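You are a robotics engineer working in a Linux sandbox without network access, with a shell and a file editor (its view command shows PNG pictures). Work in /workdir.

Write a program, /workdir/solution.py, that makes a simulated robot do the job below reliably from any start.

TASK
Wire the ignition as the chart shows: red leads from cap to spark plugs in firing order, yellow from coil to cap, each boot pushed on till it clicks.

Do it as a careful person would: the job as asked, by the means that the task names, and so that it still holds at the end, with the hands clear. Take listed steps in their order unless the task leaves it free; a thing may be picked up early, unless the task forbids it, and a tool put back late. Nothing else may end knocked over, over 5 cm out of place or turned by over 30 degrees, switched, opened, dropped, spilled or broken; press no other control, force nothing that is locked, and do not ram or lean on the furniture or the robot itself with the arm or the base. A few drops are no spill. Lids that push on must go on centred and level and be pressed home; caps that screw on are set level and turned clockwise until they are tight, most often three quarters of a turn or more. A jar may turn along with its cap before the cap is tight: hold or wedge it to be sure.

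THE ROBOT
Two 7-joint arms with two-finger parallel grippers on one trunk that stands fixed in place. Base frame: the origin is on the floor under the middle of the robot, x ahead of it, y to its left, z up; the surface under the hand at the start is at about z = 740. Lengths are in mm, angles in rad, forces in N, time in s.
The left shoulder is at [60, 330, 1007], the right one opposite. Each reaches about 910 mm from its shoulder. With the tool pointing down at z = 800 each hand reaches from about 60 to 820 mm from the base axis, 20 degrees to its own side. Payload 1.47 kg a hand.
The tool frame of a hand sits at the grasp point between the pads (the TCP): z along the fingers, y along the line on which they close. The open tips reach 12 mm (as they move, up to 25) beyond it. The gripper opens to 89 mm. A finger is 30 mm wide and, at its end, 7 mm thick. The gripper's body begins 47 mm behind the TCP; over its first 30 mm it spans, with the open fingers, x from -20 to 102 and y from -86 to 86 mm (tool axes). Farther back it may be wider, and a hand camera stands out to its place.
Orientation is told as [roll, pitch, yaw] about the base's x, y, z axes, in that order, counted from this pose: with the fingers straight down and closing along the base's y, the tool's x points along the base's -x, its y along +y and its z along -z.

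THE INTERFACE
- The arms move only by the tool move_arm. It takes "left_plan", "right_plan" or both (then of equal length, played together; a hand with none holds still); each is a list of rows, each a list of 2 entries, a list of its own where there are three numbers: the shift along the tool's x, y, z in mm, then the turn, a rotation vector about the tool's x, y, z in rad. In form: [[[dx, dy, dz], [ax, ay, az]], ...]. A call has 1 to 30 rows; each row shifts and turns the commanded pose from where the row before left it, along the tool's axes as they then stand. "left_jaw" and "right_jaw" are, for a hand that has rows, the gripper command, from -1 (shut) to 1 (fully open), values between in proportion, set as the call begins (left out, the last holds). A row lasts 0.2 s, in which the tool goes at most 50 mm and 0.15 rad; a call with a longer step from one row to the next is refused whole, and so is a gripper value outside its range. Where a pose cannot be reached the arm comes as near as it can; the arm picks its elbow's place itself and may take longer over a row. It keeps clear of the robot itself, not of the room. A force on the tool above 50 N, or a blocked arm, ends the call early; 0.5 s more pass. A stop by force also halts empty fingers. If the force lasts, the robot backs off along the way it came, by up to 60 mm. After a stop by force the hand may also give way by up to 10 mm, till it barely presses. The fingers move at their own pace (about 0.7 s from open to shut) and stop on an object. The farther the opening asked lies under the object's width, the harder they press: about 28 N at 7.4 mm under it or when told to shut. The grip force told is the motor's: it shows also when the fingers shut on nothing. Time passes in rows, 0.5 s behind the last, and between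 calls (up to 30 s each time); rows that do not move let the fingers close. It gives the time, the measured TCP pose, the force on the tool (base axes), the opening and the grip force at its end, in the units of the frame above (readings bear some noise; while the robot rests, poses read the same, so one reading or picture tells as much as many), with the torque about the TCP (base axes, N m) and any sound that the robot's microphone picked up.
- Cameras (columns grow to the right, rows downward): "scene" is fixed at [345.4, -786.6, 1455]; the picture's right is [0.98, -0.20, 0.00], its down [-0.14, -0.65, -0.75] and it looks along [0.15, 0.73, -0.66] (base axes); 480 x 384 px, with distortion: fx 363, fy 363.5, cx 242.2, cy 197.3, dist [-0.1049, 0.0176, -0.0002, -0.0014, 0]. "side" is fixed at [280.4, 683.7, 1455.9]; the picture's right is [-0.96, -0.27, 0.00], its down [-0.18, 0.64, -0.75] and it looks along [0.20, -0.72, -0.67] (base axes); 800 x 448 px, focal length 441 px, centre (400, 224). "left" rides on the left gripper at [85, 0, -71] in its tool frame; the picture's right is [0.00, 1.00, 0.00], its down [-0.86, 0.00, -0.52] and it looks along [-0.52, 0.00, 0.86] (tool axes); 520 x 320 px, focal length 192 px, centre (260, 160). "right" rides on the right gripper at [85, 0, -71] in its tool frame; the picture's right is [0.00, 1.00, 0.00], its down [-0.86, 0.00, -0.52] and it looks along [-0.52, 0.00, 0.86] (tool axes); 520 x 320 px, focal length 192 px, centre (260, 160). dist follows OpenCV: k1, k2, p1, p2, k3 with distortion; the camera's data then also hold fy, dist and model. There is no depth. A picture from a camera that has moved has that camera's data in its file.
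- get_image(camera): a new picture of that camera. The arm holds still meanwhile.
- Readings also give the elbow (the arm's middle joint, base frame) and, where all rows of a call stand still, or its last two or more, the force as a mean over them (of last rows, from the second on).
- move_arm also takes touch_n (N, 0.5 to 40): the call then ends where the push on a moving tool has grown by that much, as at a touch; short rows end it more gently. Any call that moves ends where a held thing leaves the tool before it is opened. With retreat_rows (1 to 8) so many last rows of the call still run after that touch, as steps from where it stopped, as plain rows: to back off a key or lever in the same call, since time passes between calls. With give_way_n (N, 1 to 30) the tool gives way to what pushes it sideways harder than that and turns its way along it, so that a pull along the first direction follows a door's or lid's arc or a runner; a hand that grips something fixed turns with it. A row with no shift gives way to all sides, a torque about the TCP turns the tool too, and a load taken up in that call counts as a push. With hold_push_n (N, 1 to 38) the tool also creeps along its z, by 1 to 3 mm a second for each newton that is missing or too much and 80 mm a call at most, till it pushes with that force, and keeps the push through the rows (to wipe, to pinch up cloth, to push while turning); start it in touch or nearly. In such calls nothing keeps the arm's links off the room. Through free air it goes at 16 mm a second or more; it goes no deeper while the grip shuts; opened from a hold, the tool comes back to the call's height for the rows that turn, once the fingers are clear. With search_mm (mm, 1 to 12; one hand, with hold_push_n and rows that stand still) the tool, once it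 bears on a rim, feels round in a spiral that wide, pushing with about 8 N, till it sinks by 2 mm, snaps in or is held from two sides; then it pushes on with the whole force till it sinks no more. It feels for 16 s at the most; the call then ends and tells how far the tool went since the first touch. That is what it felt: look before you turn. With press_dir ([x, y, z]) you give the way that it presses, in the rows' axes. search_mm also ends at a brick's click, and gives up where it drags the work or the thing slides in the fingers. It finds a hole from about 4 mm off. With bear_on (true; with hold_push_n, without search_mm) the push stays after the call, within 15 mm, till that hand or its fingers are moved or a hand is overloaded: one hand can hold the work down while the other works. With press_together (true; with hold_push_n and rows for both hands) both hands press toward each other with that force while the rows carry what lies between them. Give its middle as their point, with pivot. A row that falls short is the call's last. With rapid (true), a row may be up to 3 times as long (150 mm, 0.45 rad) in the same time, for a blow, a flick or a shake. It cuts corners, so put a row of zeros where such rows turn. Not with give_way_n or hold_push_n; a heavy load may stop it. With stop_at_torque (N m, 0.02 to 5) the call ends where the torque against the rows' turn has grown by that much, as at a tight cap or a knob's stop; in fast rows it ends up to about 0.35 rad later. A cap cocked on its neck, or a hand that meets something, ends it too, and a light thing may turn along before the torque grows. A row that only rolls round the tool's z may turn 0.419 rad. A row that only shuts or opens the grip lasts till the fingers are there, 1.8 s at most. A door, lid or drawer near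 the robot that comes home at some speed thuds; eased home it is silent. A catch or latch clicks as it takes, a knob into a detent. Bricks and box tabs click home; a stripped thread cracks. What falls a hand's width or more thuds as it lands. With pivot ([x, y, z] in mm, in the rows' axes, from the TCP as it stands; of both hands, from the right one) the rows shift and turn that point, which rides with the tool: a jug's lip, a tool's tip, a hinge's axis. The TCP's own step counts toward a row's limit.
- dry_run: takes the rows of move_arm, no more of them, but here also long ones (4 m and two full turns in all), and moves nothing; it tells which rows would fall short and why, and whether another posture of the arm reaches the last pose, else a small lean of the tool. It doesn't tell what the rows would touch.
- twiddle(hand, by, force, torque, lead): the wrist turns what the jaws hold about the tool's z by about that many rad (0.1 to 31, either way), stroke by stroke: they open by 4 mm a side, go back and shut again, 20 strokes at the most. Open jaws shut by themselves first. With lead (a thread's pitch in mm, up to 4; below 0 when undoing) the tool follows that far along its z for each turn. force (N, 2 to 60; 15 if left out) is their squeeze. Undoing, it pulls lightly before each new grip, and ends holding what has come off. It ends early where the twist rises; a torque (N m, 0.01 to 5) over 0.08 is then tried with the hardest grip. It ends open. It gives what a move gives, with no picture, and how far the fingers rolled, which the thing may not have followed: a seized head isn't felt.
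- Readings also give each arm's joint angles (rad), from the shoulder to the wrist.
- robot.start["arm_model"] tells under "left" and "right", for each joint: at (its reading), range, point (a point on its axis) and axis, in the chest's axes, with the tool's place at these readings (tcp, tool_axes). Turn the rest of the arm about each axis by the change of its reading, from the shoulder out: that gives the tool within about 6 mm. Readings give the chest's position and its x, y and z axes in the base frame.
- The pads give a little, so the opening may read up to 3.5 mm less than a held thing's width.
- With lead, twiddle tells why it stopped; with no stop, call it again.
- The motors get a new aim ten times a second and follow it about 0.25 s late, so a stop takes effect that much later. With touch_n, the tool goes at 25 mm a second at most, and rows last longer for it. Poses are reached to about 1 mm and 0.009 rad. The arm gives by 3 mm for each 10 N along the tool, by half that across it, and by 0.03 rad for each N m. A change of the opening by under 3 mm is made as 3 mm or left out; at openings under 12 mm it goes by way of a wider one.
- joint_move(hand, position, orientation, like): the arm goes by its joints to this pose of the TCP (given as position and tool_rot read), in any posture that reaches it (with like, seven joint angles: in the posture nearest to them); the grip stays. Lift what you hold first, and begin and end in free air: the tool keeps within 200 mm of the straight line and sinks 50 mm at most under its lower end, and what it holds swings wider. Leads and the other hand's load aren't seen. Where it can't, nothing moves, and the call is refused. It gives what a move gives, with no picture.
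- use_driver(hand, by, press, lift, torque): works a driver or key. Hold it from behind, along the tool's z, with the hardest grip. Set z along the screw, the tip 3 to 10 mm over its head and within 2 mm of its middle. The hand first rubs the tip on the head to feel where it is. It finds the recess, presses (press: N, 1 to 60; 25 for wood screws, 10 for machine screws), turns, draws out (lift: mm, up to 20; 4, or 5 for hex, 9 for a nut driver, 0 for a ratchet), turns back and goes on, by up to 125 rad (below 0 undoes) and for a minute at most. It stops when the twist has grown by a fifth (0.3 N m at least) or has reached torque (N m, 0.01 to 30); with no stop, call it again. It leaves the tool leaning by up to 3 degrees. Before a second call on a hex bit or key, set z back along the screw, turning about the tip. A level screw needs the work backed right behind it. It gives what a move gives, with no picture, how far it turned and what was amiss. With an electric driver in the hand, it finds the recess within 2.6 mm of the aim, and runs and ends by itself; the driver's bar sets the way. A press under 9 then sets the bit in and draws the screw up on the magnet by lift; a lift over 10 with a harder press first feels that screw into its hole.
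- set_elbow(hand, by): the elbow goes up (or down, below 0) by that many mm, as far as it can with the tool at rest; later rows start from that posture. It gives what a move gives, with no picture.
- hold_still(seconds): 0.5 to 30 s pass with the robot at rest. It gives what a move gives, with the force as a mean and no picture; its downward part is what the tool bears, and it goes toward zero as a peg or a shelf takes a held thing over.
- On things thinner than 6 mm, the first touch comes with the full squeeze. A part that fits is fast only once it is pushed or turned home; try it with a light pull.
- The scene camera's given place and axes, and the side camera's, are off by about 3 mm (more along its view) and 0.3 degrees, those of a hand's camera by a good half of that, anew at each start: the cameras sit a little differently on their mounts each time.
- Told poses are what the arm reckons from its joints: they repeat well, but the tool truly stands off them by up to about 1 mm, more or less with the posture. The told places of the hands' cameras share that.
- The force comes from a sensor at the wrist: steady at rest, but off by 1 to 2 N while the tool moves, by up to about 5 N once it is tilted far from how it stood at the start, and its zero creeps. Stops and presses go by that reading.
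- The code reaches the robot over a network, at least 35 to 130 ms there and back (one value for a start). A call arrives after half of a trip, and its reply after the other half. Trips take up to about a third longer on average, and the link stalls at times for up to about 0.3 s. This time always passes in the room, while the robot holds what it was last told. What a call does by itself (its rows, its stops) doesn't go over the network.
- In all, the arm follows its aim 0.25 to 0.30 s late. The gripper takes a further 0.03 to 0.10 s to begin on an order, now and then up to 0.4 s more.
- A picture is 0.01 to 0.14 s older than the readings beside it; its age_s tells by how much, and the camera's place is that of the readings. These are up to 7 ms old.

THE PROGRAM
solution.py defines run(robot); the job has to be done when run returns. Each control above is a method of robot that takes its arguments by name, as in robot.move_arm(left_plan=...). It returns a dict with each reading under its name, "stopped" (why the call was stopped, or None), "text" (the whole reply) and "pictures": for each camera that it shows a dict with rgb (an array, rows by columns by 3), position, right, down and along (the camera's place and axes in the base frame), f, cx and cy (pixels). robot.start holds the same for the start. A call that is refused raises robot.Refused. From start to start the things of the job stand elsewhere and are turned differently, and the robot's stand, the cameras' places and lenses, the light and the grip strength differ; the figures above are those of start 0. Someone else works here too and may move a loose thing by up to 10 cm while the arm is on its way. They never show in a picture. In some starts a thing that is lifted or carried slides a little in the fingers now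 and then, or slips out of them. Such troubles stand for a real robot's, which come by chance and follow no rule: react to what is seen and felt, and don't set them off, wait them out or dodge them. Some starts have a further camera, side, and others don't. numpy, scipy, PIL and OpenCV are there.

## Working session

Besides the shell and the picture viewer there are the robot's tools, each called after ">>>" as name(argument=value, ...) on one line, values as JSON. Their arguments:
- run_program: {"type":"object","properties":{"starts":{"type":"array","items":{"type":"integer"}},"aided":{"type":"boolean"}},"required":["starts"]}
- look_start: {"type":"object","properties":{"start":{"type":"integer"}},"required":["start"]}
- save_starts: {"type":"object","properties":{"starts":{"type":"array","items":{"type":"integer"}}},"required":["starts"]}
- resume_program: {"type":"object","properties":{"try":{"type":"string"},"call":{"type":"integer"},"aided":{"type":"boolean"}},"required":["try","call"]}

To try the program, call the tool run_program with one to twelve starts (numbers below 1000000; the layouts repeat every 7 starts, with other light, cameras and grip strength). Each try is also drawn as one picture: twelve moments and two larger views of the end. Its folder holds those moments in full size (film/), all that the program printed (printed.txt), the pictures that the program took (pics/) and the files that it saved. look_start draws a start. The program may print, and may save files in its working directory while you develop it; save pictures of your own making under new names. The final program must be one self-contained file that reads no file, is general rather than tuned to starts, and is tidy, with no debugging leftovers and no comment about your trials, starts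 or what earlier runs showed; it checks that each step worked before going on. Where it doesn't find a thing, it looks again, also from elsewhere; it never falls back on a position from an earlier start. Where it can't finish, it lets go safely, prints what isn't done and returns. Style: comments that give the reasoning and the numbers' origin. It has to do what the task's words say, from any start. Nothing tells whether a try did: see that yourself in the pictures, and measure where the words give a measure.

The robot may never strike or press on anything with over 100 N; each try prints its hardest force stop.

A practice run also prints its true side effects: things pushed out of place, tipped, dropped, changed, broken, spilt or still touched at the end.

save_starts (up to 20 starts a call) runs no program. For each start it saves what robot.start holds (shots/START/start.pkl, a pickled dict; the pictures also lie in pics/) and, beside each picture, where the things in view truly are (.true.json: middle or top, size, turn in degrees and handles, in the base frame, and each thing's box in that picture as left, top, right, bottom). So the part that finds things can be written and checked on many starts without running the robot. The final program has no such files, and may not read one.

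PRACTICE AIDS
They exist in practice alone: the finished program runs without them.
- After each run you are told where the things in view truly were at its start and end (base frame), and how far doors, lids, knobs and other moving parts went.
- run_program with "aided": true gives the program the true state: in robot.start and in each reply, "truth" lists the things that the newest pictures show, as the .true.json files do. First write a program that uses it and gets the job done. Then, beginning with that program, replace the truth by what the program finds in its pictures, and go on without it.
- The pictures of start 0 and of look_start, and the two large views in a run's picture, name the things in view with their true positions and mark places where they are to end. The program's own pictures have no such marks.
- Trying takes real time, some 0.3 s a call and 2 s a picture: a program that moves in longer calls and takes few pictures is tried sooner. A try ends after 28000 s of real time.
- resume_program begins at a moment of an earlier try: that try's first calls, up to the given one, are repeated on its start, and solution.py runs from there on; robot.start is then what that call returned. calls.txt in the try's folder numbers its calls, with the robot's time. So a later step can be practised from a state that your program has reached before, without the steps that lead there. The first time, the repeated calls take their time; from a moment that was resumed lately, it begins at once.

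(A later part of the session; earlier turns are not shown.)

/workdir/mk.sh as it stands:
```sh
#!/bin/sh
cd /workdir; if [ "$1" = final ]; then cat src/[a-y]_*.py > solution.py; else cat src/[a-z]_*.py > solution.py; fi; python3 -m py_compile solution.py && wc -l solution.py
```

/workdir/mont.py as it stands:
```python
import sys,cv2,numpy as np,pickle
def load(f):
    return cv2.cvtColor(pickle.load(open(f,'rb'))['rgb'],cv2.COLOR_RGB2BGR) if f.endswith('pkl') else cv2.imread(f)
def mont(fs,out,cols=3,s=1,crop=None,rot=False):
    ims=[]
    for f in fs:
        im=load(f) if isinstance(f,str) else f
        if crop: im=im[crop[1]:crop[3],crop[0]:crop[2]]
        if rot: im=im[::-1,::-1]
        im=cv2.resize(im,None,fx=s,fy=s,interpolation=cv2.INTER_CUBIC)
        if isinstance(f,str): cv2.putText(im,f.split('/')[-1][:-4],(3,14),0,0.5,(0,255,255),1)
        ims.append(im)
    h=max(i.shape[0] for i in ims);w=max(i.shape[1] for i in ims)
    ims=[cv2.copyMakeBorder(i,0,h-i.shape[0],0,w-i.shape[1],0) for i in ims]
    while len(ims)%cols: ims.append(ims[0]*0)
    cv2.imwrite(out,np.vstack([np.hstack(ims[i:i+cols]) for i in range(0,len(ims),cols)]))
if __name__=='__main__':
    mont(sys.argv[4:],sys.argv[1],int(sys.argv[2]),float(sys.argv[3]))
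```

```bash
cd /workdir && cat bed.py sv.py; ls runs
```

```text
import dev
from dev import *
import sys,builtins
from scipy.linalg import solveh_banded
DS=8.;BT=3;BN=3;MT=.7;EI=float(os.environ.get('EI',600))
class W:
    """rod with Coulomb friction (IRLS); boots roll sideways"""
    def __init__(s,col,a,b,rng):
        s.col=col;s.kinds=['short','long' if col=='red' else 'short']
        s.n0,s.n1=5,(8 if col=='red' else 5);N=int(round(CABLE_LENGTH[col]/DS))+s.n0+s.n1+1
        d=unit(np.array(b,float)-a);t=(np.arange(N)-N/2)*DS
        s.p=(np.array(a)+b)/2+t[:,None]*d+(3*np.sin(t/45+rng.uniform(0,6)))[:,None]*[d[1],-d[0]];s.seat=[None,None]
        D=np.diff(np.eye(N),2,axis=0);k=np.full(N-2,EI);k[:s.n0]*=50;k[-s.n1:]*=50;s.K=np.kron(D.T@(k[:,None]*D),np.eye(2))
    def boot(s,i):
        q=s.p if i==0 else s.p[::-1];n=(s.n0,s.n1)[i];y=float(yaw_of(q[0]-q[n]));k=s.kinds[i]
        return Boot(k,np.r_[q[n],749]+heading(y)*BOOT_LENGTH[k]/2,y,.5,{})
    def step(s,idx,tg):
        N=len(s.p);old=s.p.copy();p=s.p.copy()
        fixed=[j for e,js in((0,[0,4]),(1,[N-1,N-5])) if s.seat[e] for j in js]
        isb=np.zeros(N,bool);isb[:s.n0]=True;isb[-s.n1:]=True
        for it in range(3):
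            u=unit(np.diff(p,axis=0));t=np.vstack([u,u[-1:]]);n=t[:,::-1]*[-1,1]
            d=np.maximum(np.linalg.norm(p-old,axis=1),0.15) if it else np.full(N,1.5)
            wt=np.where(isb,BT,1)*MT/d;wn=np.where(isb,BN,1)/d;ref=old.copy()
            for ii,r in((idx,tg),(fixed,old[fixed])): wt[ii]=wn[ii]=1e6;ref[ii]=r
            B=wt[:,None,None]*t[:,:,None]*t[:,None]+wn[:,None,None]*n[:,:,None]*n[:,None]
            H=s.K.copy().reshape(N,2,N,2);I=np.arange(N);H[I,:,I,:]+=B;g=np.einsum('nij,nj->ni',B,ref)
            U=1e5*u[:,:,None]*u[:,None];a,b=I[:-1],I[1:]
            H[a,:,a,:]+=U;H[b,:,b,:]+=U;H[a,:,b,:]-=U;H[b,:,a,:]-=U;g[1:]+=1e5*DS*u;g[:-1]-=1e5*DS*u
            H=H.reshape(2*N,2*N);p=solveh_banded(np.array([np.r_[np.diag(H,-k),np.zeros(k)] for k in range(6)]),g.ravel(),lower=True).reshape(N,2)
        p[:,0]=np.where(abs(p[:,1]+50)<262,np.minimum(p[:,0],640),p[:,0]);s.p=p
    def rad(s):
        r=np.full(len(s.p),4.5);r[:s.n0]=r[-s.n1:]=9;return r
    def shove(s,old,free,done=()):
        for o in s.world:
            if o is s or o in done or any(o.seat): continue
            D=np.linalg.norm(s.p[:,None]-o.p[None],axis=2);pen=s.rad()[:,None]+o.rad()-D
            if pen.max()<=0: continue
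            D0=np.linalg.norm(old[:,None]-o.p[None],axis=2);over=(D0<.5*(s.rad()[:,None]+o.rad())+.8).any(1)
            over=np.convolve(over,np.ones(9),'same')>0;pen[over|free]=0
            pen[((s.p-old)[:,None]*(o.p[None]-old[:,None])).sum(-1)<=0]=0
            js=[];tg=[]
            while pen.max()>.3:
                i,j=np.unravel_index(np.argmax(pen),pen.shape);t=unit(o.p[min(j+1,len(o.p)-1)]-o.p[max(j-1,0)]);n=t[::-1]*[-1,1]
                n=n*np.sign(n@(o.p[j]-old[i]));js.append(j);tg.append(o.p[j]+n*max(s.rad()[i]+o.rad()[j]-n@(o.p[j]-s.p[i]),0)*min(1,pen[i,j]/2));pen[:,max(j-6,0):j+7]=0
            if js: q=o.p.copy();o.step(js,np.array(tg));o.shove(q,np.zeros(len(q),bool),done+(s,))
    def drag(s,spot,legs,release=True,lift=9):
        N=len(s.p);i=int(np.clip(np.argmin(np.linalg.norm(s.p-spot[:2],axis=1)),1,N-2));idx=[i-1,i+1];p0=s.p[idx]-spot[:2];cur=np.r_[spot[:2],0]
        for leg in legs:
            for q in np.linspace(cur,leg,int(max(np.linalg.norm(leg[:2]-cur[:2])/4,abs(leg[2]-cur[2])/3))+2)[1:]:
                a=np.radians(q[2]);old=s.p;s.step(idx,q[:2]+p0@np.array([[np.cos(a),np.sin(a)],[-np.sin(a),np.cos(a)]]));s.shove(old,abs(np.arange(N)-i)<lift)
            cur=leg
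        for _ in range(4*release): s.step([],np.zeros((0,2)))
REAL=[[(526,305,530,-227),(548,152,433,-368),(324,315,314,-218),(379,132,373,-401),(611,302,545,-65)],[(526,354,562,-177),(380,127,399,-408),(320,304,324,-228),(630,281,488,-230),(502,201,541,-171)],[(363,165,361,-370),(337,333,317,-201),(384,290,439,-241),(449,138,556,-375),(574,263,471,-96)],[(318,272,322,-260),(464,250,463,-283),(385,170,369,-362),(572,163,554,-370),(517,111,539,-262)],[(574,300,456,-215),(404,106,427,-426),(343,382,338,-147),(404,272,558,-234),(465,230,581,-120)],[(320,187,329,-346),(415,176,436,-355),(372,163,365,-369),(448,125,598,-381),(496,296,596,-61)],[(397,168,400,-361),(375,304,322,-225),(554,118,521,-410),(425,294,421,-238),(570,329,624,-39)]]
def world(seed):
    r=np.random.default_rng(seed);U=r.uniform
    if seed<7: E=REAL[seed]
    else:
        E=[]
        for (x0,x1),(y0,y1),an,h in(((318,350),(-80,120),4,265),((360,415),(-160,-90),4,265),((410,545),(-90,90),16,265),((480,565),(-145,30),17,265),((520,600),(-80,145),18,187)):
            while 1:
                c=np.array([U(x0,x1),U(y0,y1)]);d=heading(90+U(-an,an))[:2]*h;e=(*(c+d),*(c-d))
                if min(e[0],e[2])>312 and max(e[0],e[2])<630 and all(abs(e[i]-o[i])>20 or abs(e[i+1]-o[i+1])>60 for o in E for i in(0,2)):break
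            E.append(e)
    ws=[W('red' if i<4 else 'yellow',e[:2],e[2:],r) for i,e in enumerate(E)]
    for w in ws:w.world=ws
    return ws
class FS:
    table=(290,-640,536);far=768
    def __init__(s,loops): s.t=cKDTree(np.vstack(loops+[np.full((1,2),1e4)]))
    def sample(s,P):
        r=(s.t.query(P[...,:2],distance_upper_bound=6)[0]<5)*1.;return {'red':r,'yellow':r*0,'dark':r*0}
class FH:
    def can_reach(s,h,r): return True
def pic(ws,txt):
    im=np.full((170,520,3),200,'u1');px=lambda p:(int((570-p[1])/2.4),int((690-p[0])/2.4))
    cv2.line(im,px((290,600)),px((290,-700)),(0,0,0))
    for lo,hi in Panel.SOLIDS: cv2.rectangle(im,px(lo[:2]+[560,25]),px(hi[:2]+[560,25]),(120,120,120),-1)
    for w in ws:
        cv2.polylines(im,[np.array([px(p) for p in w.p])],False,(0,0,220) if w.col=='red' else (0,180,220),2)
        for i in(0,1): b=w.boot(i);cv2.line(im,px(b.rear),px(b.mouth),(40,40,40),6)
    cv2.putText(im,txt,(5,12),0,.4,(0,0,0));return im
TROUBLE=int(os.environ.get('TR',0))
def play(seed,verbose=False):
    ws=world(seed);J=Job(type('R',(),{'start':{}}));J.hands=FH();P=J.panel=Panel(560,25,0,740,22);J.sockets=P.sockets();J.table=FS.table
    log=[];ims=[];dev.print=lambda *a:log.append(' '.join(map(str,a)));rng=np.random.default_rng(seed+99)
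    def survey():
        former=J.leads;J.leads=[];loops=[]
        for w in ws:
            if all(w.seat): loops.append(w.p);continue
            path=np.c_[w.p,np.full(len(w.p),745)][w.n0:-w.n1];fr=[i for i in(0,1) if not w.seat[i]]
            l=Lead(w.col,[w.boot(i) for i in fr],path[::-1] if fr==[1] else path,1.,w.seat[0] or w.seat[1]);l.w=w;l.fr=fr;J.leads.append(l)
        if verbose: ims.append(pic(ws,log[-1][:80] if log else ''))
        if any(not 292<w.boot(i).middle[0] or abs(w.boot(i).middle[1]+50)>605 for w in ws for i in(0,1)): raise RuntimeError('OFF EDGE')
        J.leads=in_lane_order(J.leads,former,P)
        return Planner(FS(loops),J.leads,P,J.sockets)
    def trouble(l):
        if TROUBLE and l.anchor is None and rng.random()<.05:
            d=heading(rng.uniform(0,360))[:2]*rng.uniform(50,100)
            if 315<(l.w.p+d)[:,0].min() and (l.w.p+d)[:,0].max()<630 and (l.w.p+d)[:,1].max()<520: l.w.p=l.w.p+d;raise Trouble('moved')
    def drag(h,g,l,route):
        trouble(l);l.w.drag(g.spot,[np.r_[g.spot[:2]+(r-g.pose)[:2],r[3]-g.yaw] for r in route[1:3]])
    def plug(h,g,l,s):
        trouble(l);t=float(wrap(-g.yaw));goal=np.r_[s.tip[:2]-[70+27,0],t];f=1
        if TROUBLE and rng.random()<.06:
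            f=rng.uniform(.2,1);l.w.drag(g.spot,[np.r_[g.spot[:2],0]*(1-f)+goal*f],lift=28);raise Trouble('slipped')
        l.w.drag(g.spot,[goal,np.r_[s.tip[:2]-[7,0],t]],False,28);s.filled=True;l.w.seat[l.fr[l.boots.index(g.boot)]]=s
    def rake(h,g,route):
        c=g.spot-[13,0,0];w=min(ws,key=lambda w:np.linalg.norm(w.p-c[:2],axis=1).min());w.drag(c,[np.r_[c[:2]+(route[-1]-g.pose)[:2],0]],lift=0)
    J.rake=rake
    J.survey,J.drag,J.plug,J.find_panel,J.clear_hands=survey,drag,plug,lambda:0,lambda:0;res='ok'
    try: J.work()
    except (Trouble,RuntimeError) as t: res=str(t)
    if verbose: mont(ims[verbose-1:][:24],'v/a.png',3);builtins.print('\n'.join(log[verbose-1:][:30]))
    return seed,res,sum(x.startswith('drag') for x in log)
if __name__=='__main__':
    if sys.argv[1]=='v': builtins.print(play(int(sys.argv[2]),int((sys.argv+[1])[3])))
    else:
        from multiprocessing import Pool
        R=Pool(2).map(play,range(int(sys.argv[1]),int(sys.argv[2])),1)
        builtins.print('drags',[r[2] for r in R],np.mean([r[2] for r in R]));builtins.print([r for r in R if r[1]!='ok'])
import sys,glob
from mont import mont
d=glob.glob(f'runs/{sys.argv[1]}*')[0] if '_' in sys.argv[1] else sorted(glob.glob(f'runs/{sys.argv[1]}*'))[0]
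fs=sorted(glob.glob(d+'/s[0-9][0-9].jpg'))
if len(sys.argv)>2: fs=[f for f in fs if int(f[-6:-4]) in eval(sys.argv[2])]
import cv2
mont([cv2.imread(f)[:,30:800] for f in fs],'v/a.png',2 if len(fs)<=8 else 3,1 if len(fs)<=8 else .8)
002_start0
003_start0
004_start0
005_start0
006_start0
007_start3
008_start0
008_start1
008_start10
008_start11
008_start2
008_start3
008_start4
008_start5
008_start6
008_start7
008_start8
008_start9
009_start2
010_start0
011_start3
```

View /workdir/start0/pics/000_side.png

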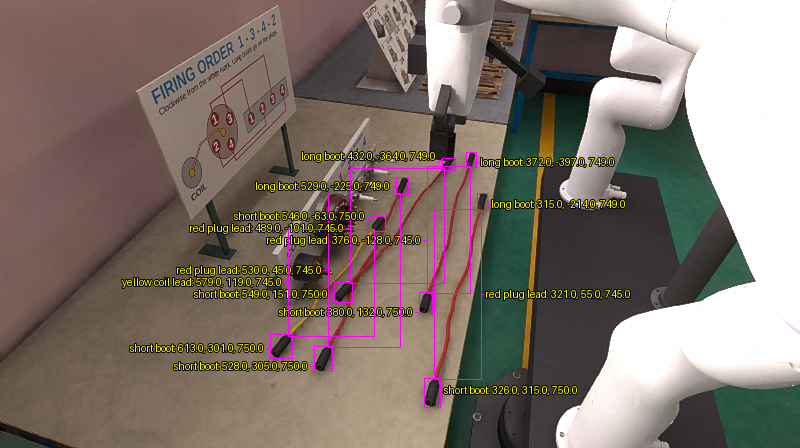

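```bash
cd /workdir && ./mk.sh
```

```text
1259 solution.py
```

>>> run_program(starts=[0,2])

```text
start 0: the program ran to its end; ended at 1132 s after 806 calls; force stops 0; side effects: none; picture: runs/012_start0/film.png
truly, at the start (base frame, mm): red plug lead middle [321.0, 55.0, 745.0]; short boot middle [326.0, 315.0, 750.0], turned 179.0 degrees; long boot middle [315.0, -214.0, 749.0], turned -1.0 degrees; red plug lead middle [376.0, -128.0, 745.0]; short boot middle [380.0, 132.0, 750.0], turned 179.0 degrees; long boot middle [372.0, -397.0, 749.0], turned -1.0 degrees; red plug lead middle [530.0, 45.0, 745.0]; short boot middle [528.0, 305.0, 750.0], turned 179.0 degrees; long boot middle [529.0, -225.0, 749.0], turned 0.0 degrees; red plug lead middle [489.0, -101.0, 745.0]; short boot middle [549.0, 151.0, 750.0], turned -29.0 degrees; long boot middle [432.0, -364.0, 749.0], turned 168.0 degrees; yellow coil lead middle [579.0, 119.0, 745.0]; short boot middle [613.0, 301.0, 750.0], turned -9.0 degrees; short boot middle [546.0, -63.0, 750.0], turned 167.0 degrees
truly, at the end (base frame, mm): red plug lead middle [433.0, -114.0, 791.0]; short boot middle [568.0, -10.0, 838.0], turned -56.0 degrees; long boot middle [557.0, -202.0, 802.0], turned -91.0 degrees; red plug lead middle [379.0, -147.0, 752.0]; short boot middle [442.0, 104.0, 749.0], turned 168.0 degrees; long boot middle [332.0, -410.0, 751.0], turned -27.0 degrees; red plug lead middle [442.0, -123.0, 767.0]; short boot middle [569.0, 11.0, 788.0], turned 41.0 degrees; long boot middle [558.0, -258.0, 802.0], turned -93.0 degrees; red plug lead middle [436.0, -40.0, 776.0]; short boot middle [569.0, 60.0, 809.0], turned 94.0 degrees; long boot middle [557.0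, -146.0, 802.0], turned 90.0 degrees; yellow coil lead middle [424.0, -65.0, 781.0]; short boot middle [361.0, -225.0, 772.0], turned -47.0 degrees; short boot middle [557.0, 25.0, 823.0], turned -138.0 degrees
Trying again: the boot did not go on the cap tower for plug 3
Trying again: the lead for the cap tower for plug 3 cannot be gripped
Giving up: too many tries
Not done: no boot on the cap tower for plug 1
Not done: no boot on the plug 1
Not done: no boot on the coil

start 2: the program ran to its end; ended at 520 s after 354 calls; force stops 0; side effects: none; picture: runs/012_start2/film.png
truly, at the start (base frame, mm): red plug lead middle [330.0, 72.0, 745.0]; short boot middle [339.0, 332.0, 750.0], turned 178.0 degrees; long boot middle [321.0, -197.0, 749.0], turned -2.0 degrees; red plug lead middle [364.0, -95.0, 745.0]; short boot middle [364.0, 165.0, 750.0], turned 180.0 degrees; long boot middle [364.0, -364.0, 749.0], turned 0.0 degrees; red plug lead middle [413.0, 31.0, 745.0]; short boot middle [386.0, 289.0, 750.0], turned -174.0 degrees; long boot middle [441.0, -237.0, 749.0], turned 6.0 degrees; red plug lead middle [537.0, -104.0, 747.0]; short boot middle [451.0, 139.0, 750.0], turned -141.0 degrees; long boot middle [557.0, -368.0, 749.0], turned -5.0 degrees; yellow coil lead middle [531.0, 82.0, 745.0]; short boot middle [575.0, 262.0, 750.0], turned 168.0 degrees; short boot middle [473.0, -93.0, 750.0], turned -21.0 degrees
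truly, at the end (base frame, mm): red plug lead middle [329.0, -144.0, 745.0]; short boot middle [330.0, 116.0, 750.0], turned 178.0 degrees; long boot middle [330.0, -413.0, 749.0], turned 1.0 degrees; red plug lead middle [376.0, -136.0, 745.0]; short boot middle [377.0, 124.0, 750.0], turned 180.0 degrees; long boot middle [376.0, -406.0, 749.0], turned 0.0 degrees; red plug lead middle [434.0, -105.0, 769.0]; short boot middle [569.0, 60.0, 809.0], turned 48.0 degrees; long boot middle [465.0, -347.0, 749.0], turned -149.0 degrees; red plug lead middle [443.0, -122.0, 768.0]; short boot middle [569.0, 11.0, 787.0], turned 97.0 degrees; long boot middle [558.0, -258.0, 802.0], turned 90.0 degrees; yellow coil lead middle [437.0, 344.0, 745.0]; short boot middle [341.0, 502.0, 750.0], turned 30.0 degrees; short boot middle [541.0, 191.0, 750.0], turned -144.0 degrees
Trying again: a finger landed on something
Trying again: a finger landed on something
Trying again: a finger landed on something
Trying again: a finger landed on something
Trying again: a finger landed on something
Trying again: a finger landed on something
Giving up: a finger landed on something
Not done: no boot on the plug 2
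Not done: no boot on the cap's middle tower
Not done: no boot on the cap tower for plug 3
Not done: no boot on the plug 3
Not done: no boot on the cap tower for plug 1
Not done: no boot on the plug 1
Not done: no boot on the coil
```

```bash
cd /workdir && cut -c1-260 runs/012_start0/log.txt | head -190
```

```text
  23 panel [559.   25.1 740. ] 0.23 22.0 (np.float64(290.0), np.float64(-644.0), np.float64(534.0)) {'left': np.float64(-2.416233090530664), 'right': np.float64(-0.786680541102991)}
  27 SURVEY 1 r4 L(316,-217,-93) S(324,315,86) | r3 L(373,-401,-92) S(379,132,87) | r2 L(433,-367,-102) S(548,152,74) | r1 S(526,305,85) L(530,-227,-90) | y2 S(545,-65,-99) S(611,301,76)
  27 drag  right red long [ 316. -217.] by Grip long [ 315. -221.] -93 0.0 [ 334. -420.  768.  -90.    0.]
  46 SURVEY 2 r3 L(334,-418,-92) S(322,115,90) | r-6 S(380,132,89) L(373,-401,-91) | r-6 L(432,-368,-99) S(548,152,73) | r-7 S(526,305,87) L(530,-227,-90) | y-6 S(545,-65,-99) S(612,301,76)
  46 drag  right red short [548. 152.] by Grip None [496. -24.] -103 0.0 [424. -24. 766. -90.   0.]
  64 SURVEY 3 r-4 S(323,115,90) L(334,-418,-92) | r-6 L(373,-401,-92) S(380,132,88) | r2 S(440,157,85) L(397,-376,-95) | r-7 S(526,304,86) L(530,-227,-91) | y-6 S(611,301,75) S(545,-65,-99)
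  64 drag  right red long [ 373. -401.] by Grip None [ 374. -322.] 88 0.0 [ 379. -337.  766.   90.    0.]
  81 SURVEY 4 r-4 L(334,-418,-92) S(322,115,92) | r-4 L(378,-415,-93) S(377,118,91) | r-5 S(449,156,79) L(412,-376,-92) | r-7 S(526,305,85) L(530,-227,-90) | y-6 S(611,302,76) S(545,-65,-99)
  81 drag  right red long [ 412. -376.] by Grip long [ 412. -371.] -92 45.0 [ 425. -404.  771.  -90.   45.]
  98 SURVEY 5 r-4 L(334,-418,-92) S(322,115,91) | r-5 S(377,118,90) L(377,-415,-91) | r2 L(426,-417,-89) S(443,117,85) | r-7 S(526,305,86) L(530,-227,-90) | y-6 S(545,-65,-99) S(611,302,77)
  98 drag  left red short [526. 305.] by Grip short [526. 309.] 86 0.0 [468. 309. 768.  90.   0.]
 114 SURVEY 6 r-4 S(322,115,90) L(334,-418,-92) | r-4 S(377,119,89) L(378,-416,-92) | r-6 S(444,118,86) L(426,-416,-90) | r2 S(464,307,88) L(531,-221,-88) | y-6 S(546,-64,-99) S(612,302,77)
 114 drag  right red long [ 531. -221.] by Hook None [ 540. -157.] 0 58.0 [ 465. -157.  766.    0.   58.]
 132 SURVEY 7 r-4 S(322,115,91) L(334,-418,-92) | r-5 L(378,-415,-92) S(377,117,91) | r-6 S(444,117,86) L(426,-417,-90) | r2 S(404,292,108) L(461,-219,-108) | y-6 S(611,301,76) S(546,-65,-100)
 132 drag  left red short [404. 292.] by Grip short [403. 296.] 108 0.0 [468. 297. 768.  90.   0.]
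 150 SURVEY 8 r-4 L(334,-418,-91) S(322,115,90) | r-5 L(377,-415,-92) S(377,118,92) | r-6 S(443,117,86) L(426,-417,-88) | r2 S(465,293,89) L(465,-235,-102) | y-6 S(611,301,77) S(546,-64,-100)
 150 drag  right red long [ 465. -235.] by Grip long [ 464. -239.] -102 0.0 [ 471. -419.  768.  -90.    0.]
 169 SURVEY 9 r-4 L(334,-418,-91) S(322,116,91) | r-5 L(378,-415,-92) S(377,119,91) | r-6 L(426,-416,-91) S(444,117,88) | r2 L(472,-418,-90) S(472,115,88) | y-6 S(545,-65,-98) S(611,301,77)
 169 drag  left red short [444. 117.] by Grip None [441.  61.] -94 0.0 [423.  71. 766. -90.   0.]
 186 SURVEY 10 r-4 L(334,-418,-91) S(322,115,91) | r-5 L(378,-415,-92) S(377,118,90) | r3 L(420,-407,-94) S(421,127,92) | r-6 L(471,-418,-89) S(471,115,89) | y-6 S(611,301,76) S(546,-65,-101)
 186 drag  left yellow short [611. 301.] by Grip short [612. 305.] 76 0.0 [343. 493. 768. 123.   0.]
 206 SURVEY 11 r-4 L(334,-418,-91) S(322,115,92) | r-5 L(378,-415,-92) S(377,118,90) | r-6 S(421,127,92) L(420,-407,-94) | r-5 S(471,115,87) L(472,-418,-90) | y3 S(510,156,-66) S(342,487,116)
 206 plug left cap tower for plug 4 [471. 115. 750.] 87
 220    ahead 41.0 40.125 40.125 13.2
 224    sunk 15.7 [15.7 -0.3 -0.8  0.2 -0.1] [0.6, 0.5, -0.3] []
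 225       stop stopped in row 4 (left hand): the force on the tool changed by as much as was asked; the commanded pose now lies on the row's line, as far along as the tool got snap
 225    push [20.  -0.4 -0.7 -0.  -0.2] [8.0, -1.8, -2.1] ['snap']
 231 SURVEY 12 r-4 L(335,-418,-92) S(323,115,90) | r-5 L(378,-415,-92) S(377,118,91) | r-7 S(423,127,89) L(423,-407,-89) | y-6 S(509,157,-65) S(343,488,116) | r1 L(472,-415,-67)
 231 plug right plug 4 [ 472. -415.  749.] -67
 244    ahead 43.1 40.125 39.125 17.6
 248    sunk 35.5 [35.5  0.  -1.4  0.3 -0.5] [0.2, 1.0, -3.3] []
 249       stop stopped in row 4 (right hand): the force on the tool changed by as much as was asked; the commanded pose now lies on the row's line, as far along as the tool got snap
 249    push [41.3  0.2 -1.6  0.1 -0.2] [8.1, 2.2, -8.0] ['snap']
 256 SURVEY 13 r-2 L(334,-418,-90) S(322,115,90) | r-5 L(378,-415,-91) S(377,118,91) | r-5 L(421,-407,-91) S(421,127,92) | y-6 S(510,157,-66) S(342,489,116)
 256 plug left cap tower for plug 2 [421. 127. 750.] 92
 271    ahead 40.2 40.125 39.375 12.8
 275    sunk 15.3 [15.3  0.1 -3.2 -0.1 -0.8] [1.3, -0.8, -4.3] []
 276       stop stopped in row 4 (left hand): the force on the tool changed by as much as was asked; the commanded pose now lies on the row's line, as far along as the tool got snap
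 276    push [20.2  0.1 -2.6 -0.2 -0.8] [5.5, -1.0, -5.2] ['snap']
 283 SURVEY 14 r-4 S(322,115,91) L(334,-418,-92) | r-6 L(378,-415,-92) S(377,118,90) | r6 L(414,-360,-84) | y-6 S(510,157,-65) S(342,487,116)
 283 plug right plug 2 [ 414. -360.  749.] -84
 298    ahead 42.3 40.375 38.875 18.0
 302    sunk 35.9 [35.9  0.3 -1.8  0.3 -0.4] [0.6, -0.8, -3.8] []
 303       stop stopped in row 4 (right hand): the force on the tool changed by as much as was asked; the commanded pose now lies on the row's line, as far along as the tool got snap
 303    push [40.6  0.4 -1.9  0.4 -0.1] [6.4, 1.3, -6.3] ['snap']
 309 SURVEY 15 r-3 S(322,115,90) L(334,-418,-92) | r-4 L(378,-415,-92) S(377,118,91) | y-6 S(509,157,-65) S(342,488,116)
 309 plug left cap's middle tower [509. 157. 750.] -65
 326    ahead 39.8 38.625 37.875 13.2
 330    sunk 15.6 [15.6  0.4 -0.5 -0.1  0.1] [0.4, 0.2, 0.5] []
 331       stop stopped in row 4 (left hand): the force on the tool changed by as much as was asked; the commanded pose now lies on the row's line, as far along as the tool got snap
 331    push [21.1 -0.1 -0.6 -0.   0.3] [6.7, -2.3, -0.6] ['snap']
 337 SURVEY 16 r-3 L(334,-418,-92) S(322,115,92) | r-4 S(377,118,91) L(378,-416,-92)
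 337 plug right cap tower for plug 3 [377. 118. 750.] 91
 352    ahead 40.1 38.625 37.875 13.2
 356    sunk -40.3 [-40.3  11.2   9.3  11.6  -0.6] [-0.3, -0.4, -0.5] []
 360    sunk -20.5 [-20.5   4.    4.1   8.1  -0.4] [-0.7, -1.0, -0.4] []
 363    sunk -8.9 [-8.9 -1.4  8.   6.1 -0.8] [-0.5, -0.7, -0.4] []
 365    sunk -2.8 [-2.8 -6.7  4.   5.3 -0.8] [-0.6, -0.6, -0.4] []
 368    sunk 2.3 [ 2.4 -3.7  3.1  4.5 -0.6] [-0.7, -0.7, -0.4] []
 370    sunk 3.9 [ 4.  -7.6 -1.6  4.1 -0.8] [-4.7, -1.4, 0.3] []
 373    sunk 3.8 [ 3.9 -8.  10.2  3.9 -0.9] [-1.8, -1.1, -0.1] []
 380 Trying again: the boot did not go on the cap tower for plug 3
 382 SURVEY 17 r-4 S(323,116,91) L(333,-416,-90) | r5 L(371,-385,-77)
 382 drag  right red long [ 371. -385.] by Grip long [ 372. -389.] -77 0.0 [ 379. -420.  768.  -90.    0.]
 400 SURVEY 18 r-3 L(334,-418,-91) S(322,115,91) | r9 L(381,-415,-83)
 400 drag  left red short [322. 115.] by Grip short [322. 119.] -89 0.0 [332. 128. 768. -90.   0.]
 417 SURVEY 19 r-2 L(333,-408,-91) S(331,125,89) | r7 L(381,-414,-83)
 417 drag  right red long [ 381. -414.] by Grip None [ 362. -241.] -82 0.0 [ 379. -241.  766.  -90.    0.]
 434 SURVEY 20 r-3 L(332,-408,-91) S(331,125,89) | r7 L(381,-415,-83)
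 434 Trying again: the lead for the cap tower for plug 3 cannot be gripped
 437 SURVEY 21 r-1 L(332,-407,-89) S(331,125,91) | r7 L(380,-413,-82)
 437 drag F left red short [331. 125.] by Grip short [331. 129.] 91 0.0 [330. 184. 768.  91.   0.]
 453 SURVEY 22 r5 L(331,-351,-93) S(330,181,91) | r7 L(380,-415,-83)
 453 drag  right red long [ 331. -351.] by Grip long [ 331. -355.] -93 0.0 [ 334. -420.  768.  -90.    0.]
 472 SURVEY 23 r5 L(335,-419,-91) S(330,114,89) | r6 L(380,-415,-83)
 472 drag  left red short [330. 114.] by Grip short [330. 118.] -91 0.0 [332. 128. 768. -90.   0.]
 488 SURVEY 24 r-3 L(334,-405,-92) S(329,128,90) | r8 L(380,-415,-82)
 488 plug right cap tower for plug 3 [329. 128. 750.] 90
 502    ahead 40.3 38.375 37.875 13.2
 505    sunk 17.5 [17.5  0.  -0.1 -0.1 -0.1] [0.3, -0.9, -0.6] []
 507       stop stopped in row 4 (right hand): the force on the tool changed by as much as was asked; the commanded pose now lies on the row's line, as far along as the tool got snap
 507    push [21.1  0.1 -0.2 -0.4 -0.2] [3.8, 1.1, -1.3] ['snap']
 512 SURVEY 25 r11 L(320,-386,-92) | r13 L(386,-417,-72) S(504,48,43) | y15 S(327,-205,-114)
 512 plug right plug 3 [ 320. -386.  749.] -92
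 528    ahead 43.0 40.625 39.125 18.0
 532    sunk 35.3 [35.3  0.1 -2.2  0.3 -0.4] [0.9, -1.2, -3.9] []
 533       stop stopped in row 4 (right hand): the force on the tool changed by as much as was asked; the commanded pose now lies on the row's line, as far along as the tool got snap
 533    push [40.2  0.4 -2.   0.1 -0.5] [6.3, -1.6, -5.9] ['snap']
 538 SURVEY 26 r10 S(488,65,40) L(373,-430,-85) | y13 S(379,-214,-86)
 538 drag  right red short [488.  65.] by Grip None [ 364. -269.] -92 0.0 [ 333. -270.  766.  -90.    0.]
 555 SURVEY 27 r3 S(485,63,41) L(363,-429,-77) | y12 S(375,-224,-91)
 555 drag  right red long [ 363. -429.] by Grip long [ 364. -433.] -77 0.0 [ 334. -433.  768.  -90.    0.]
 572 SURVEY 28 r9 S(484,63,42) L(335,-432,-92) | y13 S(376,-221,-92)
 572 drag F right red short [484.  63.] by Grip None [ 344. -208.] -101 0.0 [ 344. -153.  766. -101.    0.]
 588 SURVEY 29 r7 S(506,101,60) L(322,-383,-94) | y12 S(377,-224,-95)
 588 drag  right red long [ 322. -383.] by Grip long [ 321. -387.] -94 0.0 [ 334. -420.  768.  -90.    0.]
 605 SURVEY 30 r6 S(494,78,62) L(335,-417,-96) | y11 S(373,-235,-94)
 605 drag F right red short [494.  78.] by Grip None [ 343. -259.] -99 0.0 [343. -79. 766. -99.   0.]
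 620       stop None thud
 623 SURVEY 31 r6 L(330,-253,-101) S(597,193,43) | y13 S(369,-209,-94)
 623 drag  right red short [597. 193.] by Grip long [ 331. -249.] -101 45.0 [ 335. -398.  771.  -90.   45.]
 641 SURVEY 32 r6 L(312,-403,-107) S(466,104,69) | y13 S(362,-224,-96)
 641 drag  right red long [ 312. -403.] by Grip long [ 311. -407.] -107 0.0 [ 334. -420.  768.  -90.    0.]
 659 SURVEY 33 r6 S(467,95,70) L(334,-414,-98) | y14 S(363,-225,-97)
 659 drag F right red short [467.  95.] by Grip None [ 346. -272.] -102 0.0 [ 345. -217.  766. -102.    0.]
 676 SURVEY 34 r5 S(482,141,65) L(328,-362,-100) | y13 S(379,-194,-86)
 676 drag  right red long [ 328. -362.] by Grip long [ 327. -365.] -100 0.0 [ 334. -420.  768.  -90.    0.]
 693 SURVEY 35 r5 S(471,94,69) L(334,-414,-97) | y14 S(364,-224,-96)
 693 drag F right red short [471.  94.] by Grip None [ 345. -272.] -101 0.0 [ 344. -217.  766. -101.    0.]
 710 SURVEY 36 r5 L(327,-361,-100) S(488,138,62) | y14 S(378,-194,-86)
 710 drag  right red short [488. 138.] by Grip None [ 340. -235.] -101 0.0 [ 333. -282.  766.  -90.    0.]
 727 SURVEY 37 r5 S(473,97,67) L(319,-406,-98) | y14 S(366,-222,-94)
 727 drag  right red long [ 319. -406.] by Grip long [ 319. -410.] -98 0.0 [ 334. -420.  768.  -90.    0.]
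 744 SURVEY 38 r-3 S(471,89,67) L(334,-417,-93) | y14 S(365,-224,-94)
 744 drag F right red short [471.  89.] by Grip None [ 337. -274.] -96 0.0 [ 336. -219.  766.  -96.    0.]
 762 SURVEY 39 r6 L(325,-360,-95) S(491,132,61) | y12 S(375,-198,-87)
 762 drag  right red long [ 325. -360.] by Grip long [ 325. -364.] -95 0.0 [ 334. -420.  768.  -90.    0.]
 778 SURVEY 40 r6 S(480,90,61) L(333,-407,-93) | y14 S(365,-217,-96)
 778 drag F right red short [480.  90.] by Grip None [ 337. -201.] -100 0.0 [ 337. -146.  766. -100.    0.]
 792       stop None thud
 795 SURVEY 41 r6 L(316,-361,-98) S(503,126,60) | y12 S(373,-216,-96)
 795 drag  right red long [ 316. -361.] by Grip long [ 316. -365.] -98 0.0 [ 334. -420.  768.  -90.    0.]
 812 SURVEY 42 r6 S(481,86,65) L(331,-415,-96) | y12 S(365,-227,-94)
 812 drag F right red short [481.  86.] by Grip None [ 341. -274.] -99 0.0 [ 340. -219.  766.  -99.    0.]
 829 SURVEY 43 r5 S(501,130,58) L(328,-361,-99) | y12 S(379,-197,-88)
 829 drag  right red long [ 328. -361.] by Grip long [ 328. -365.] -99 0.0 [ 334. -420.  768.  -90.    0.]
 846 SURVEY 44 r6 S(483,87,63) L(334,-414,-95) | y12 S(362,-226,-97)
 846 drag F right red short [483.  87.] by Grip None [ 343. -272.] -99 0.0 [ 343. -217.  766.  -99.    0.]
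 863 SURVEY 45 r5 S(501,128,58) L(331,-362,-98) | y12 S(379,-199,-91)
 863 drag  left red short [501. 128.] by Grip short [503. 132.] 58 0.0 [332. 131. 768.  90.   0.]
 880 SURVEY 46 r4 S(345,140,108) L(339,-376,-92) | y12 S(372,-215,-94)
 880 drag  right red short [345. 140.] by Grip None [ 338. -249.] -87 0.0 [ 333. -282.  766.  -90.    0.]
 896 SURVEY 47 r3 S(376,140,96) L(332,-380,-94) | y12 S(369,-220,-92)
 896 drag  left red short [376. 140.] by Grip short [376. 144.] 96 0.0 [332. 144. 768.  90.   0.]
 912 SURVEY 48 r-4 L(329,-375,-96) S(361,145,101) | y13 S(372,-214,-96)
 912 drag  right red long [ 329. -375.] by Grip long [ 329. -379.] -96 0.0 [ 334. -420.  768.  -90.    0.]
 929 SURVEY 49 r5 L(334,-407,-98) S(407,120,86) | y12 S(363,-224,-98)
 929 drag  right red long [ 334. -407.] by Grip long [ 333. -411.] -98 0.0 [ 334. -420.  768.  -90.    0.]
 946 SURVEY 50 r-3 S(417,116,83) L(334,-409,-99) | y12 S(361,-226,-96)
 946 drag  right red long [ 334. -409.] by Grip long [ 334. -413.] -99 0.0 [ 334. -420.  768.  -90.    0.]
 963 SURVEY 51 r-3 S(422,113,81) L(334,-412,-98) | y12 S(361,-228,-96)
 963 drag  right red long [ 334. -412.] by Grip long [ 333. -415.] -98 0.0 [ 334. -420.  768.  -90.    0.]
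 980 SURVEY 52 r-3 L(334,-414,-99) S(427,110,79) | y11 S(360,-229,-100)
 980 drag  right red long [ 334. -414.] by Grip long [ 333. -418.] -99 0.0 [ 334. -420.  768.  -90.    0.]
 997 SURVEY 53 r-2 L(333,-414,-99) S(430,109,79) | y11 S(360,-229,-98)
 997 drag  right red long [ 333. -414.] by Grip long [ 333. -418.] -99 0.0 [ 334. -420.  768.  -90.    0.]
1014 SURVEY 54 r-3 S(433,108,78) L(333,-415,-98) | y11 S(360,-229,-94)
1014 drag  right red long [ 333. -415.] by Grip long [ 332. -419.] -98 0.0 [ 334. -420.  768.  -90.    0.]
1030 SURVEY 55 r-3 L(333,-414,-99) S(435,108,77) | y11 S(360,-229,-96)
1030 drag  right red long [ 333. -414.] by Grip long [ 332. -418.] -99 0.0 [ 334. -420.  768.  -90.    0.]
1047 SURVEY 56 r-2 S(437,107,75) L(334,-414,-99) | y11 S(360,-230,-97)
1047 drag  right red long [ 334. -414.] by Grip long [ 333. -418.] -99 0.0 [ 334. -420.  768.  -90.    0.]
1064 SURVEY 57 r-2 S(438,106,76) L(333,-415,-98) | y12 S(359,-230,-102)
1064 drag  right red long [ 333. -415.] by Grip long [ 333. -419.] -98 0.0 [ 334. -420.  768.  -90.    0.]
1081 SURVEY 58 r-2 S(439,106,75) L(334,-416,-98) | y11 S(359,-230,-99)
1081 drag  right red long [ 334. -416.] by Grip long [ 333. -420.] -98 0.0 [ 334. -420.  768.  -90.    0.]
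1098 SURVEY 59 r-2 S(439,105,76) L(333,-415,-98) | y12 S(359,-230,-100)
1098 drag  right red long [ 333. -415.] by Grip long [ 332. -419.] -98 0.0 [ 334. -420.  768.  -90.    0.]
1115 SURVEY 60 r-1 S(440,105,76) L(334,-415,-98) | y12 S(359,-230,-102)
1115 drag  right red long [ 334. -415.] by Grip long [ 333. -419.] -98 0.0 [ 334. -420.  768.  -90.    0.]
1128 Giving up: too many tries
1132 Not done: no boot on the cap tower for plug 1
1132 Not done: no boot on the plug 1
1132 Not done: no boot on the coil
```

```bash
cd /workdir && python3 sv.py 012_start0 '[11,14,15,16,17,24,25,26]'; grep -v 'stop stopped\|sunk\|push\|ahead' runs/012_start2/log.txt | cut -c1-230
```

```text
  25 panel [558.4  24.6 740. ] -0.03 22.0 (np.float64(288.0), np.float64(-646.0), np.float64(536.0)) {'left': np.float64(0.2809573361082436), 'right': np.float64(1.1238293444329024)}
  28 SURVEY 1 r1 S(336,333,82) L(317,-201,-92) | r1 S(362,165,88) L(361,-370,-90) | r2 S(384,290,91) L(440,-241,-86) | r2 S(449,138,118) L(556,-375,-94) | y3 S(573,263,73) S(471,-96,-112)
  28 drag  right red long [ 317. -201.] by Grip long [ 317. -205.] -92 0.0 [ 330. -419.  768.  -90.    0.]
  47 SURVEY 2 r1 L(328,-420,-92) S(328,116,88) | r-7 L(362,-370,-92) S(362,166,90) | r-6 S(384,291,91) L(440,-241,-85) | r-6 S(449,138,119) L(557,-375,-93) | y-6 S(573,262,75) S(472,-97,-112)
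  47 drag  right red long [ 362. -370.] by Grip long [ 361. -374.] -92 0.0 [ 376. -419.  768.  -90.    0.]
  66 SURVEY 3 r-7 S(329,116,92) L(326,-420,-89) | r1 S(360,115,86) L(372,-421,-89) | r-7 S(384,290,89) L(440,-241,-85) | r-6 S(449,138,116) L(555,-374,-92) | y-6 S(574,262,73) S(472,-96,-108)
  66 drag  left red short [360. 115.] by Grip None [364.  61.] -88 0.0 [376.  71. 766. -90.   0.]
  83 SURVEY 4 r-7 S(329,117,90) L(326,-420,-88) | r-7 S(376,125,89) L(373,-412,-90) | r-7 L(440,-241,-84) S(384,291,92) | r-6 S(449,139,119) L(556,-374,-92) | y-6 S(574,263,74) S(471,-96,-112)
  83 drag  left red short [384. 291.] by Grip short [384. 295.] 92 0.0 [422. 295. 768.  90.   0.]
 100 SURVEY 5 r-7 S(328,116,89) L(327,-421,-90) | r-7 S(375,124,86) L(373,-413,-90) | r1 S(421,292,86) L(439,-241,-84) | r-6 S(448,139,119) L(555,-374,-94) | y-5 S(573,262,72) S(471,-96,-111)
 100 drag  right red long [ 439. -241.] by Grip long [ 440. -245.] -84 0.0 [ 422. -419.  768.  -90.    0.]
 119 SURVEY 6 r-7 L(328,-420,-92) S(328,117,90) | r-7 L(374,-412,-92) S(376,124,90) | r1 S(417,116,86) L(420,-420,-90) | r-6 S(449,138,119) L(556,-374,-92) | y-5 S(573,262,72) S(471,-96,-109)
 119 drag  right red long [ 556. -374.] by Grip long [ 556. -378.] -92 0.0 [ 468. -419.  768.  -90.    0.]
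 138 SURVEY 7 r-7 S(328,116,88) L(326,-420,-88) | r-7 L(373,-412,-88) S(376,124,90) | r-7 S(418,117,90) L(419,-420,-87) | r1 L(477,-422,-89) S(484,116,92) | y-6 S(573,263,75) S(471,-96,-109)
 138 drag  left red short [484. 116.] by Grip short [484. 120.] 92 0.0 [468. 129. 768.  90.   0.]
 156 SURVEY 8 r-7 S(328,116,90) L(327,-420,-88) | r-7 L(374,-412,-91) S(376,124,88) | r-7 S(418,117,89) L(420,-420,-90) | r1 L(480,-407,-91) S(467,129,90) | y3 S(568,264,72)
 156 drag  left yellow short [568. 264.] by Grip short [569. 268.] 72 0.0 [344. 493. 768. 123.   0.]
 177 SURVEY 9 r-7 L(328,-420,-92) S(328,116,88) | r-7 L(373,-412,-88) S(376,124,90) | r-7 S(418,117,86) L(420,-420,-91) | r2 S(414,269,106) L(499,-255,-88) | y3 S(446,140,-83) S(344,494,114)
 177 drag  right red long [ 499. -255.] by Grip long [ 499. -255.] 92 55.0 [ 468. -427.  770.   90.   55.]
 197 SURVEY 10 r-7 L(328,-420,-92) S(327,116,88) | r-7 S(376,124,90) L(374,-413,-90) | r-7 S(419,117,87) L(420,-420,-90) | r1 L(468,-423,-91) S(449,115,91) | y3 S(390,424,96) S(433,55,-90)
 197 drag  left red short [449. 115.] by Grip None [453.  15.] -86 0.0 [468.  23. 766. -90.   0.]
 215 SURVEY 11 r-7 S(328,116,89) L(327,-420,-88) | r-7 L(374,-413,-89) S(376,124,90) | r-7 S(420,117,94) L(419,-420,-86) | r1 L(467,-414,-87) S(468,123,88) | y-6 S(433,55,-89) S(391,425,99)
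 215 drag  left yellow short [433.  55.] by Grip None [431. 173.] 98 0.0 [515. 226. 766. 123.   0.]
 234 SURVEY 12 r-7 L(328,-420,-92) S(329,116,90) | r-7 L(374,-413,-92) S(376,124,92) | r-7 L(420,-420,-90) S(418,116,87) | r1 L(509,-402,-84) S(564,127,74) | y2 S(538,112,-77) S(384,447,122)
 234 drag  left red short [564. 127.] by Hook None [556.  63.] 0 58.0 [465.  63. 766.  -0.  58.]
 254 SURVEY 13 r-7 L(328,-420,-92) S(328,117,90) | r-7 L(374,-413,-92) S(376,125,90) | r-7 S(418,117,88) L(420,-420,-90) | r1 S(475,129,92) L(470,-407,-94) | y2 S(456,107,-94) S(390,466,113)
 254 drag  right red short [475. 129.] by Grip None [485. -36.] -81 0.0 [468. -36. 766. -90.   0.]
 272 SURVEY 14 r-7 S(328,117,88) L(327,-420,-88) | r-7 S(376,125,89) L(374,-413,-89) | r-7 L(419,-420,-87) S(418,117,89) | r-7 S(482,129,82) L(466,-407,-89) | y-6 S(460,107,-92) S(394,468,112)
 272 drag  left yellow short [394. 468.] by Grip short [392. 472.] 112 0.0 [344. 493. 768. 123.   0.]
 291 SURVEY 15 r-7 S(328,116,91) L(327,-421,-89) | r-7 L(373,-413,-88) S(376,123,89) | r-7 L(419,-420,-87) S(418,116,88) | r-7 L(466,-408,-89) S(482,128,82) | y1 S(456,141,-82) S(342,492,114)
 291 drag  left yellow short [456. 141.] by Grip None [448. 194.] 98 0.0 [510. 234. 766. 123.   0.]
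 310 SURVEY 16 r-7 L(326,-420,-87) S(328,116,88) | r-7 L(374,-412,-89) S(376,124,90) | r-7 S(418,117,89) L(419,-420,-87) | r-7 L(466,-408,-85) S(481,128,82) | y2 S(540,189,-55) S(337,502,114)
 310 plug left cap tower for plug 4 [481. 128. 750.] 82
 336 SURVEY 17 r-6 L(328,-420,-92) S(329,116,89) | r-7 S(375,124,89) L(373,-412,-89) | r-7 S(418,117,88) L(420,-420,-89) | r1 L(470,-409,-62) | y-6 S(540,189,-56) S(336,502,115)
 336 plug right plug 4 [ 470. -409.  749.] -62
 363 SURVEY 18 r-7 L(329,-420,-92) S(329,116,90) | r-7 S(376,124,91) L(374,-413,-89) | r-6 S(418,116,88) L(421,-420,-90) | y-6 S(337,502,114) S(540,189,-55)
 363 plug left cap tower for plug 2 [418. 116. 750.] 88
 389 SURVEY 19 r-7 S(328,116,89) L(328,-421,-90) | r-7 S(376,125,91) L(374,-413,-92) | r3 L(411,-365,-81) | y-6 S(540,190,-56) S(338,503,115)
 389 drag  right red long [ 411. -365.] by Grip long [ 412. -369.] 99 0.0 [ 474. -354.  768.  105.    0.]
 409 SURVEY 20 r-6 L(328,-421,-92) S(329,116,89) | r-7 S(377,124,90) L(374,-414,-90) | r3 L(465,-354,-61) | y-6 S(541,189,-54) S(338,503,116)
 409 drag  right red long [ 465. -354.] by Grip long [ 467. -357.] 119 0.0 [ 474. -354.  768.  105.    0.]
 421 Trying again: a finger landed on something
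 427 SURVEY 21 r-7 S(329,116,90) L(328,-420,-90) | r-7 L(374,-412,-88) S(375,125,88) | r3 L(465,-353,-58) | y-6 S(540,189,-54) S(338,503,118)
 427 drag  right red long [ 465. -353.] by Grip long [ 467. -356.] 122 0.0 [ 474. -354.  768.  105.    0.]
 439 Trying again: a finger landed on something
 446 SURVEY 22 r-7 S(329,117,88) L(329,-421,-91) | r-7 S(376,124,88) L(374,-414,-87) | r3 L(465,-352,-62) | y-6 S(337,502,114) S(541,189,-55)
 446 drag  right red long [ 465. -352.] by Grip long [ 467. -356.] 118 0.0 [ 474. -354.  768.  105.    0.]
 458 Trying again: a finger landed on something
 465 SURVEY 23 r-6 S(329,117,88) L(328,-420,-90) | r-7 L(375,-413,-91) S(375,124,88) | r3 L(465,-353,-60) | y-6 S(338,504,116) S(540,189,-54)
 465 drag  right red long [ 465. -353.] by Grip long [ 467. -356.] 120 0.0 [ 474. -354.  768.  105.    0.]
 477 Trying again: a finger landed on something
 483 SURVEY 24 r-7 S(328,116,89) L(327,-422,-89) | r-7 S(376,124,89) L(374,-414,-90) | r3 L(465,-353,-60) | y-7 S(541,189,-52) S(337,503,117)
 483 drag  right red long [ 465. -353.] by Grip long [ 467. -357.] 120 0.0 [ 474. -354.  768.  105.    0.]
 495 Trying again: a finger landed on something
 502 SURVEY 25 r-7 S(328,116,89) L(328,-419,-90) | r-7 S(375,124,88) L(374,-412,-89) | r3 L(466,-352,-58) | y-6 S(540,189,-54) S(338,502,122)
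 502 drag  right red long [ 466. -352.] by Grip long [ 468. -356.] 122 0.0 [ 474. -354.  768.  105.    0.]
 514 Trying again: a finger landed on something
 514 Giving up: a finger landed on something
 520 Not done: no boot on the plug 2
 520 Not done: no boot on the cap's middle tower
 520 Not done: no boot on the cap tower for plug 3
 520 Not done: no boot on the plug 3
 520 Not done: no boot on the cap tower for plug 1
 520 Not done: no boot on the plug 1
 520 Not done: no boot on the coil
```

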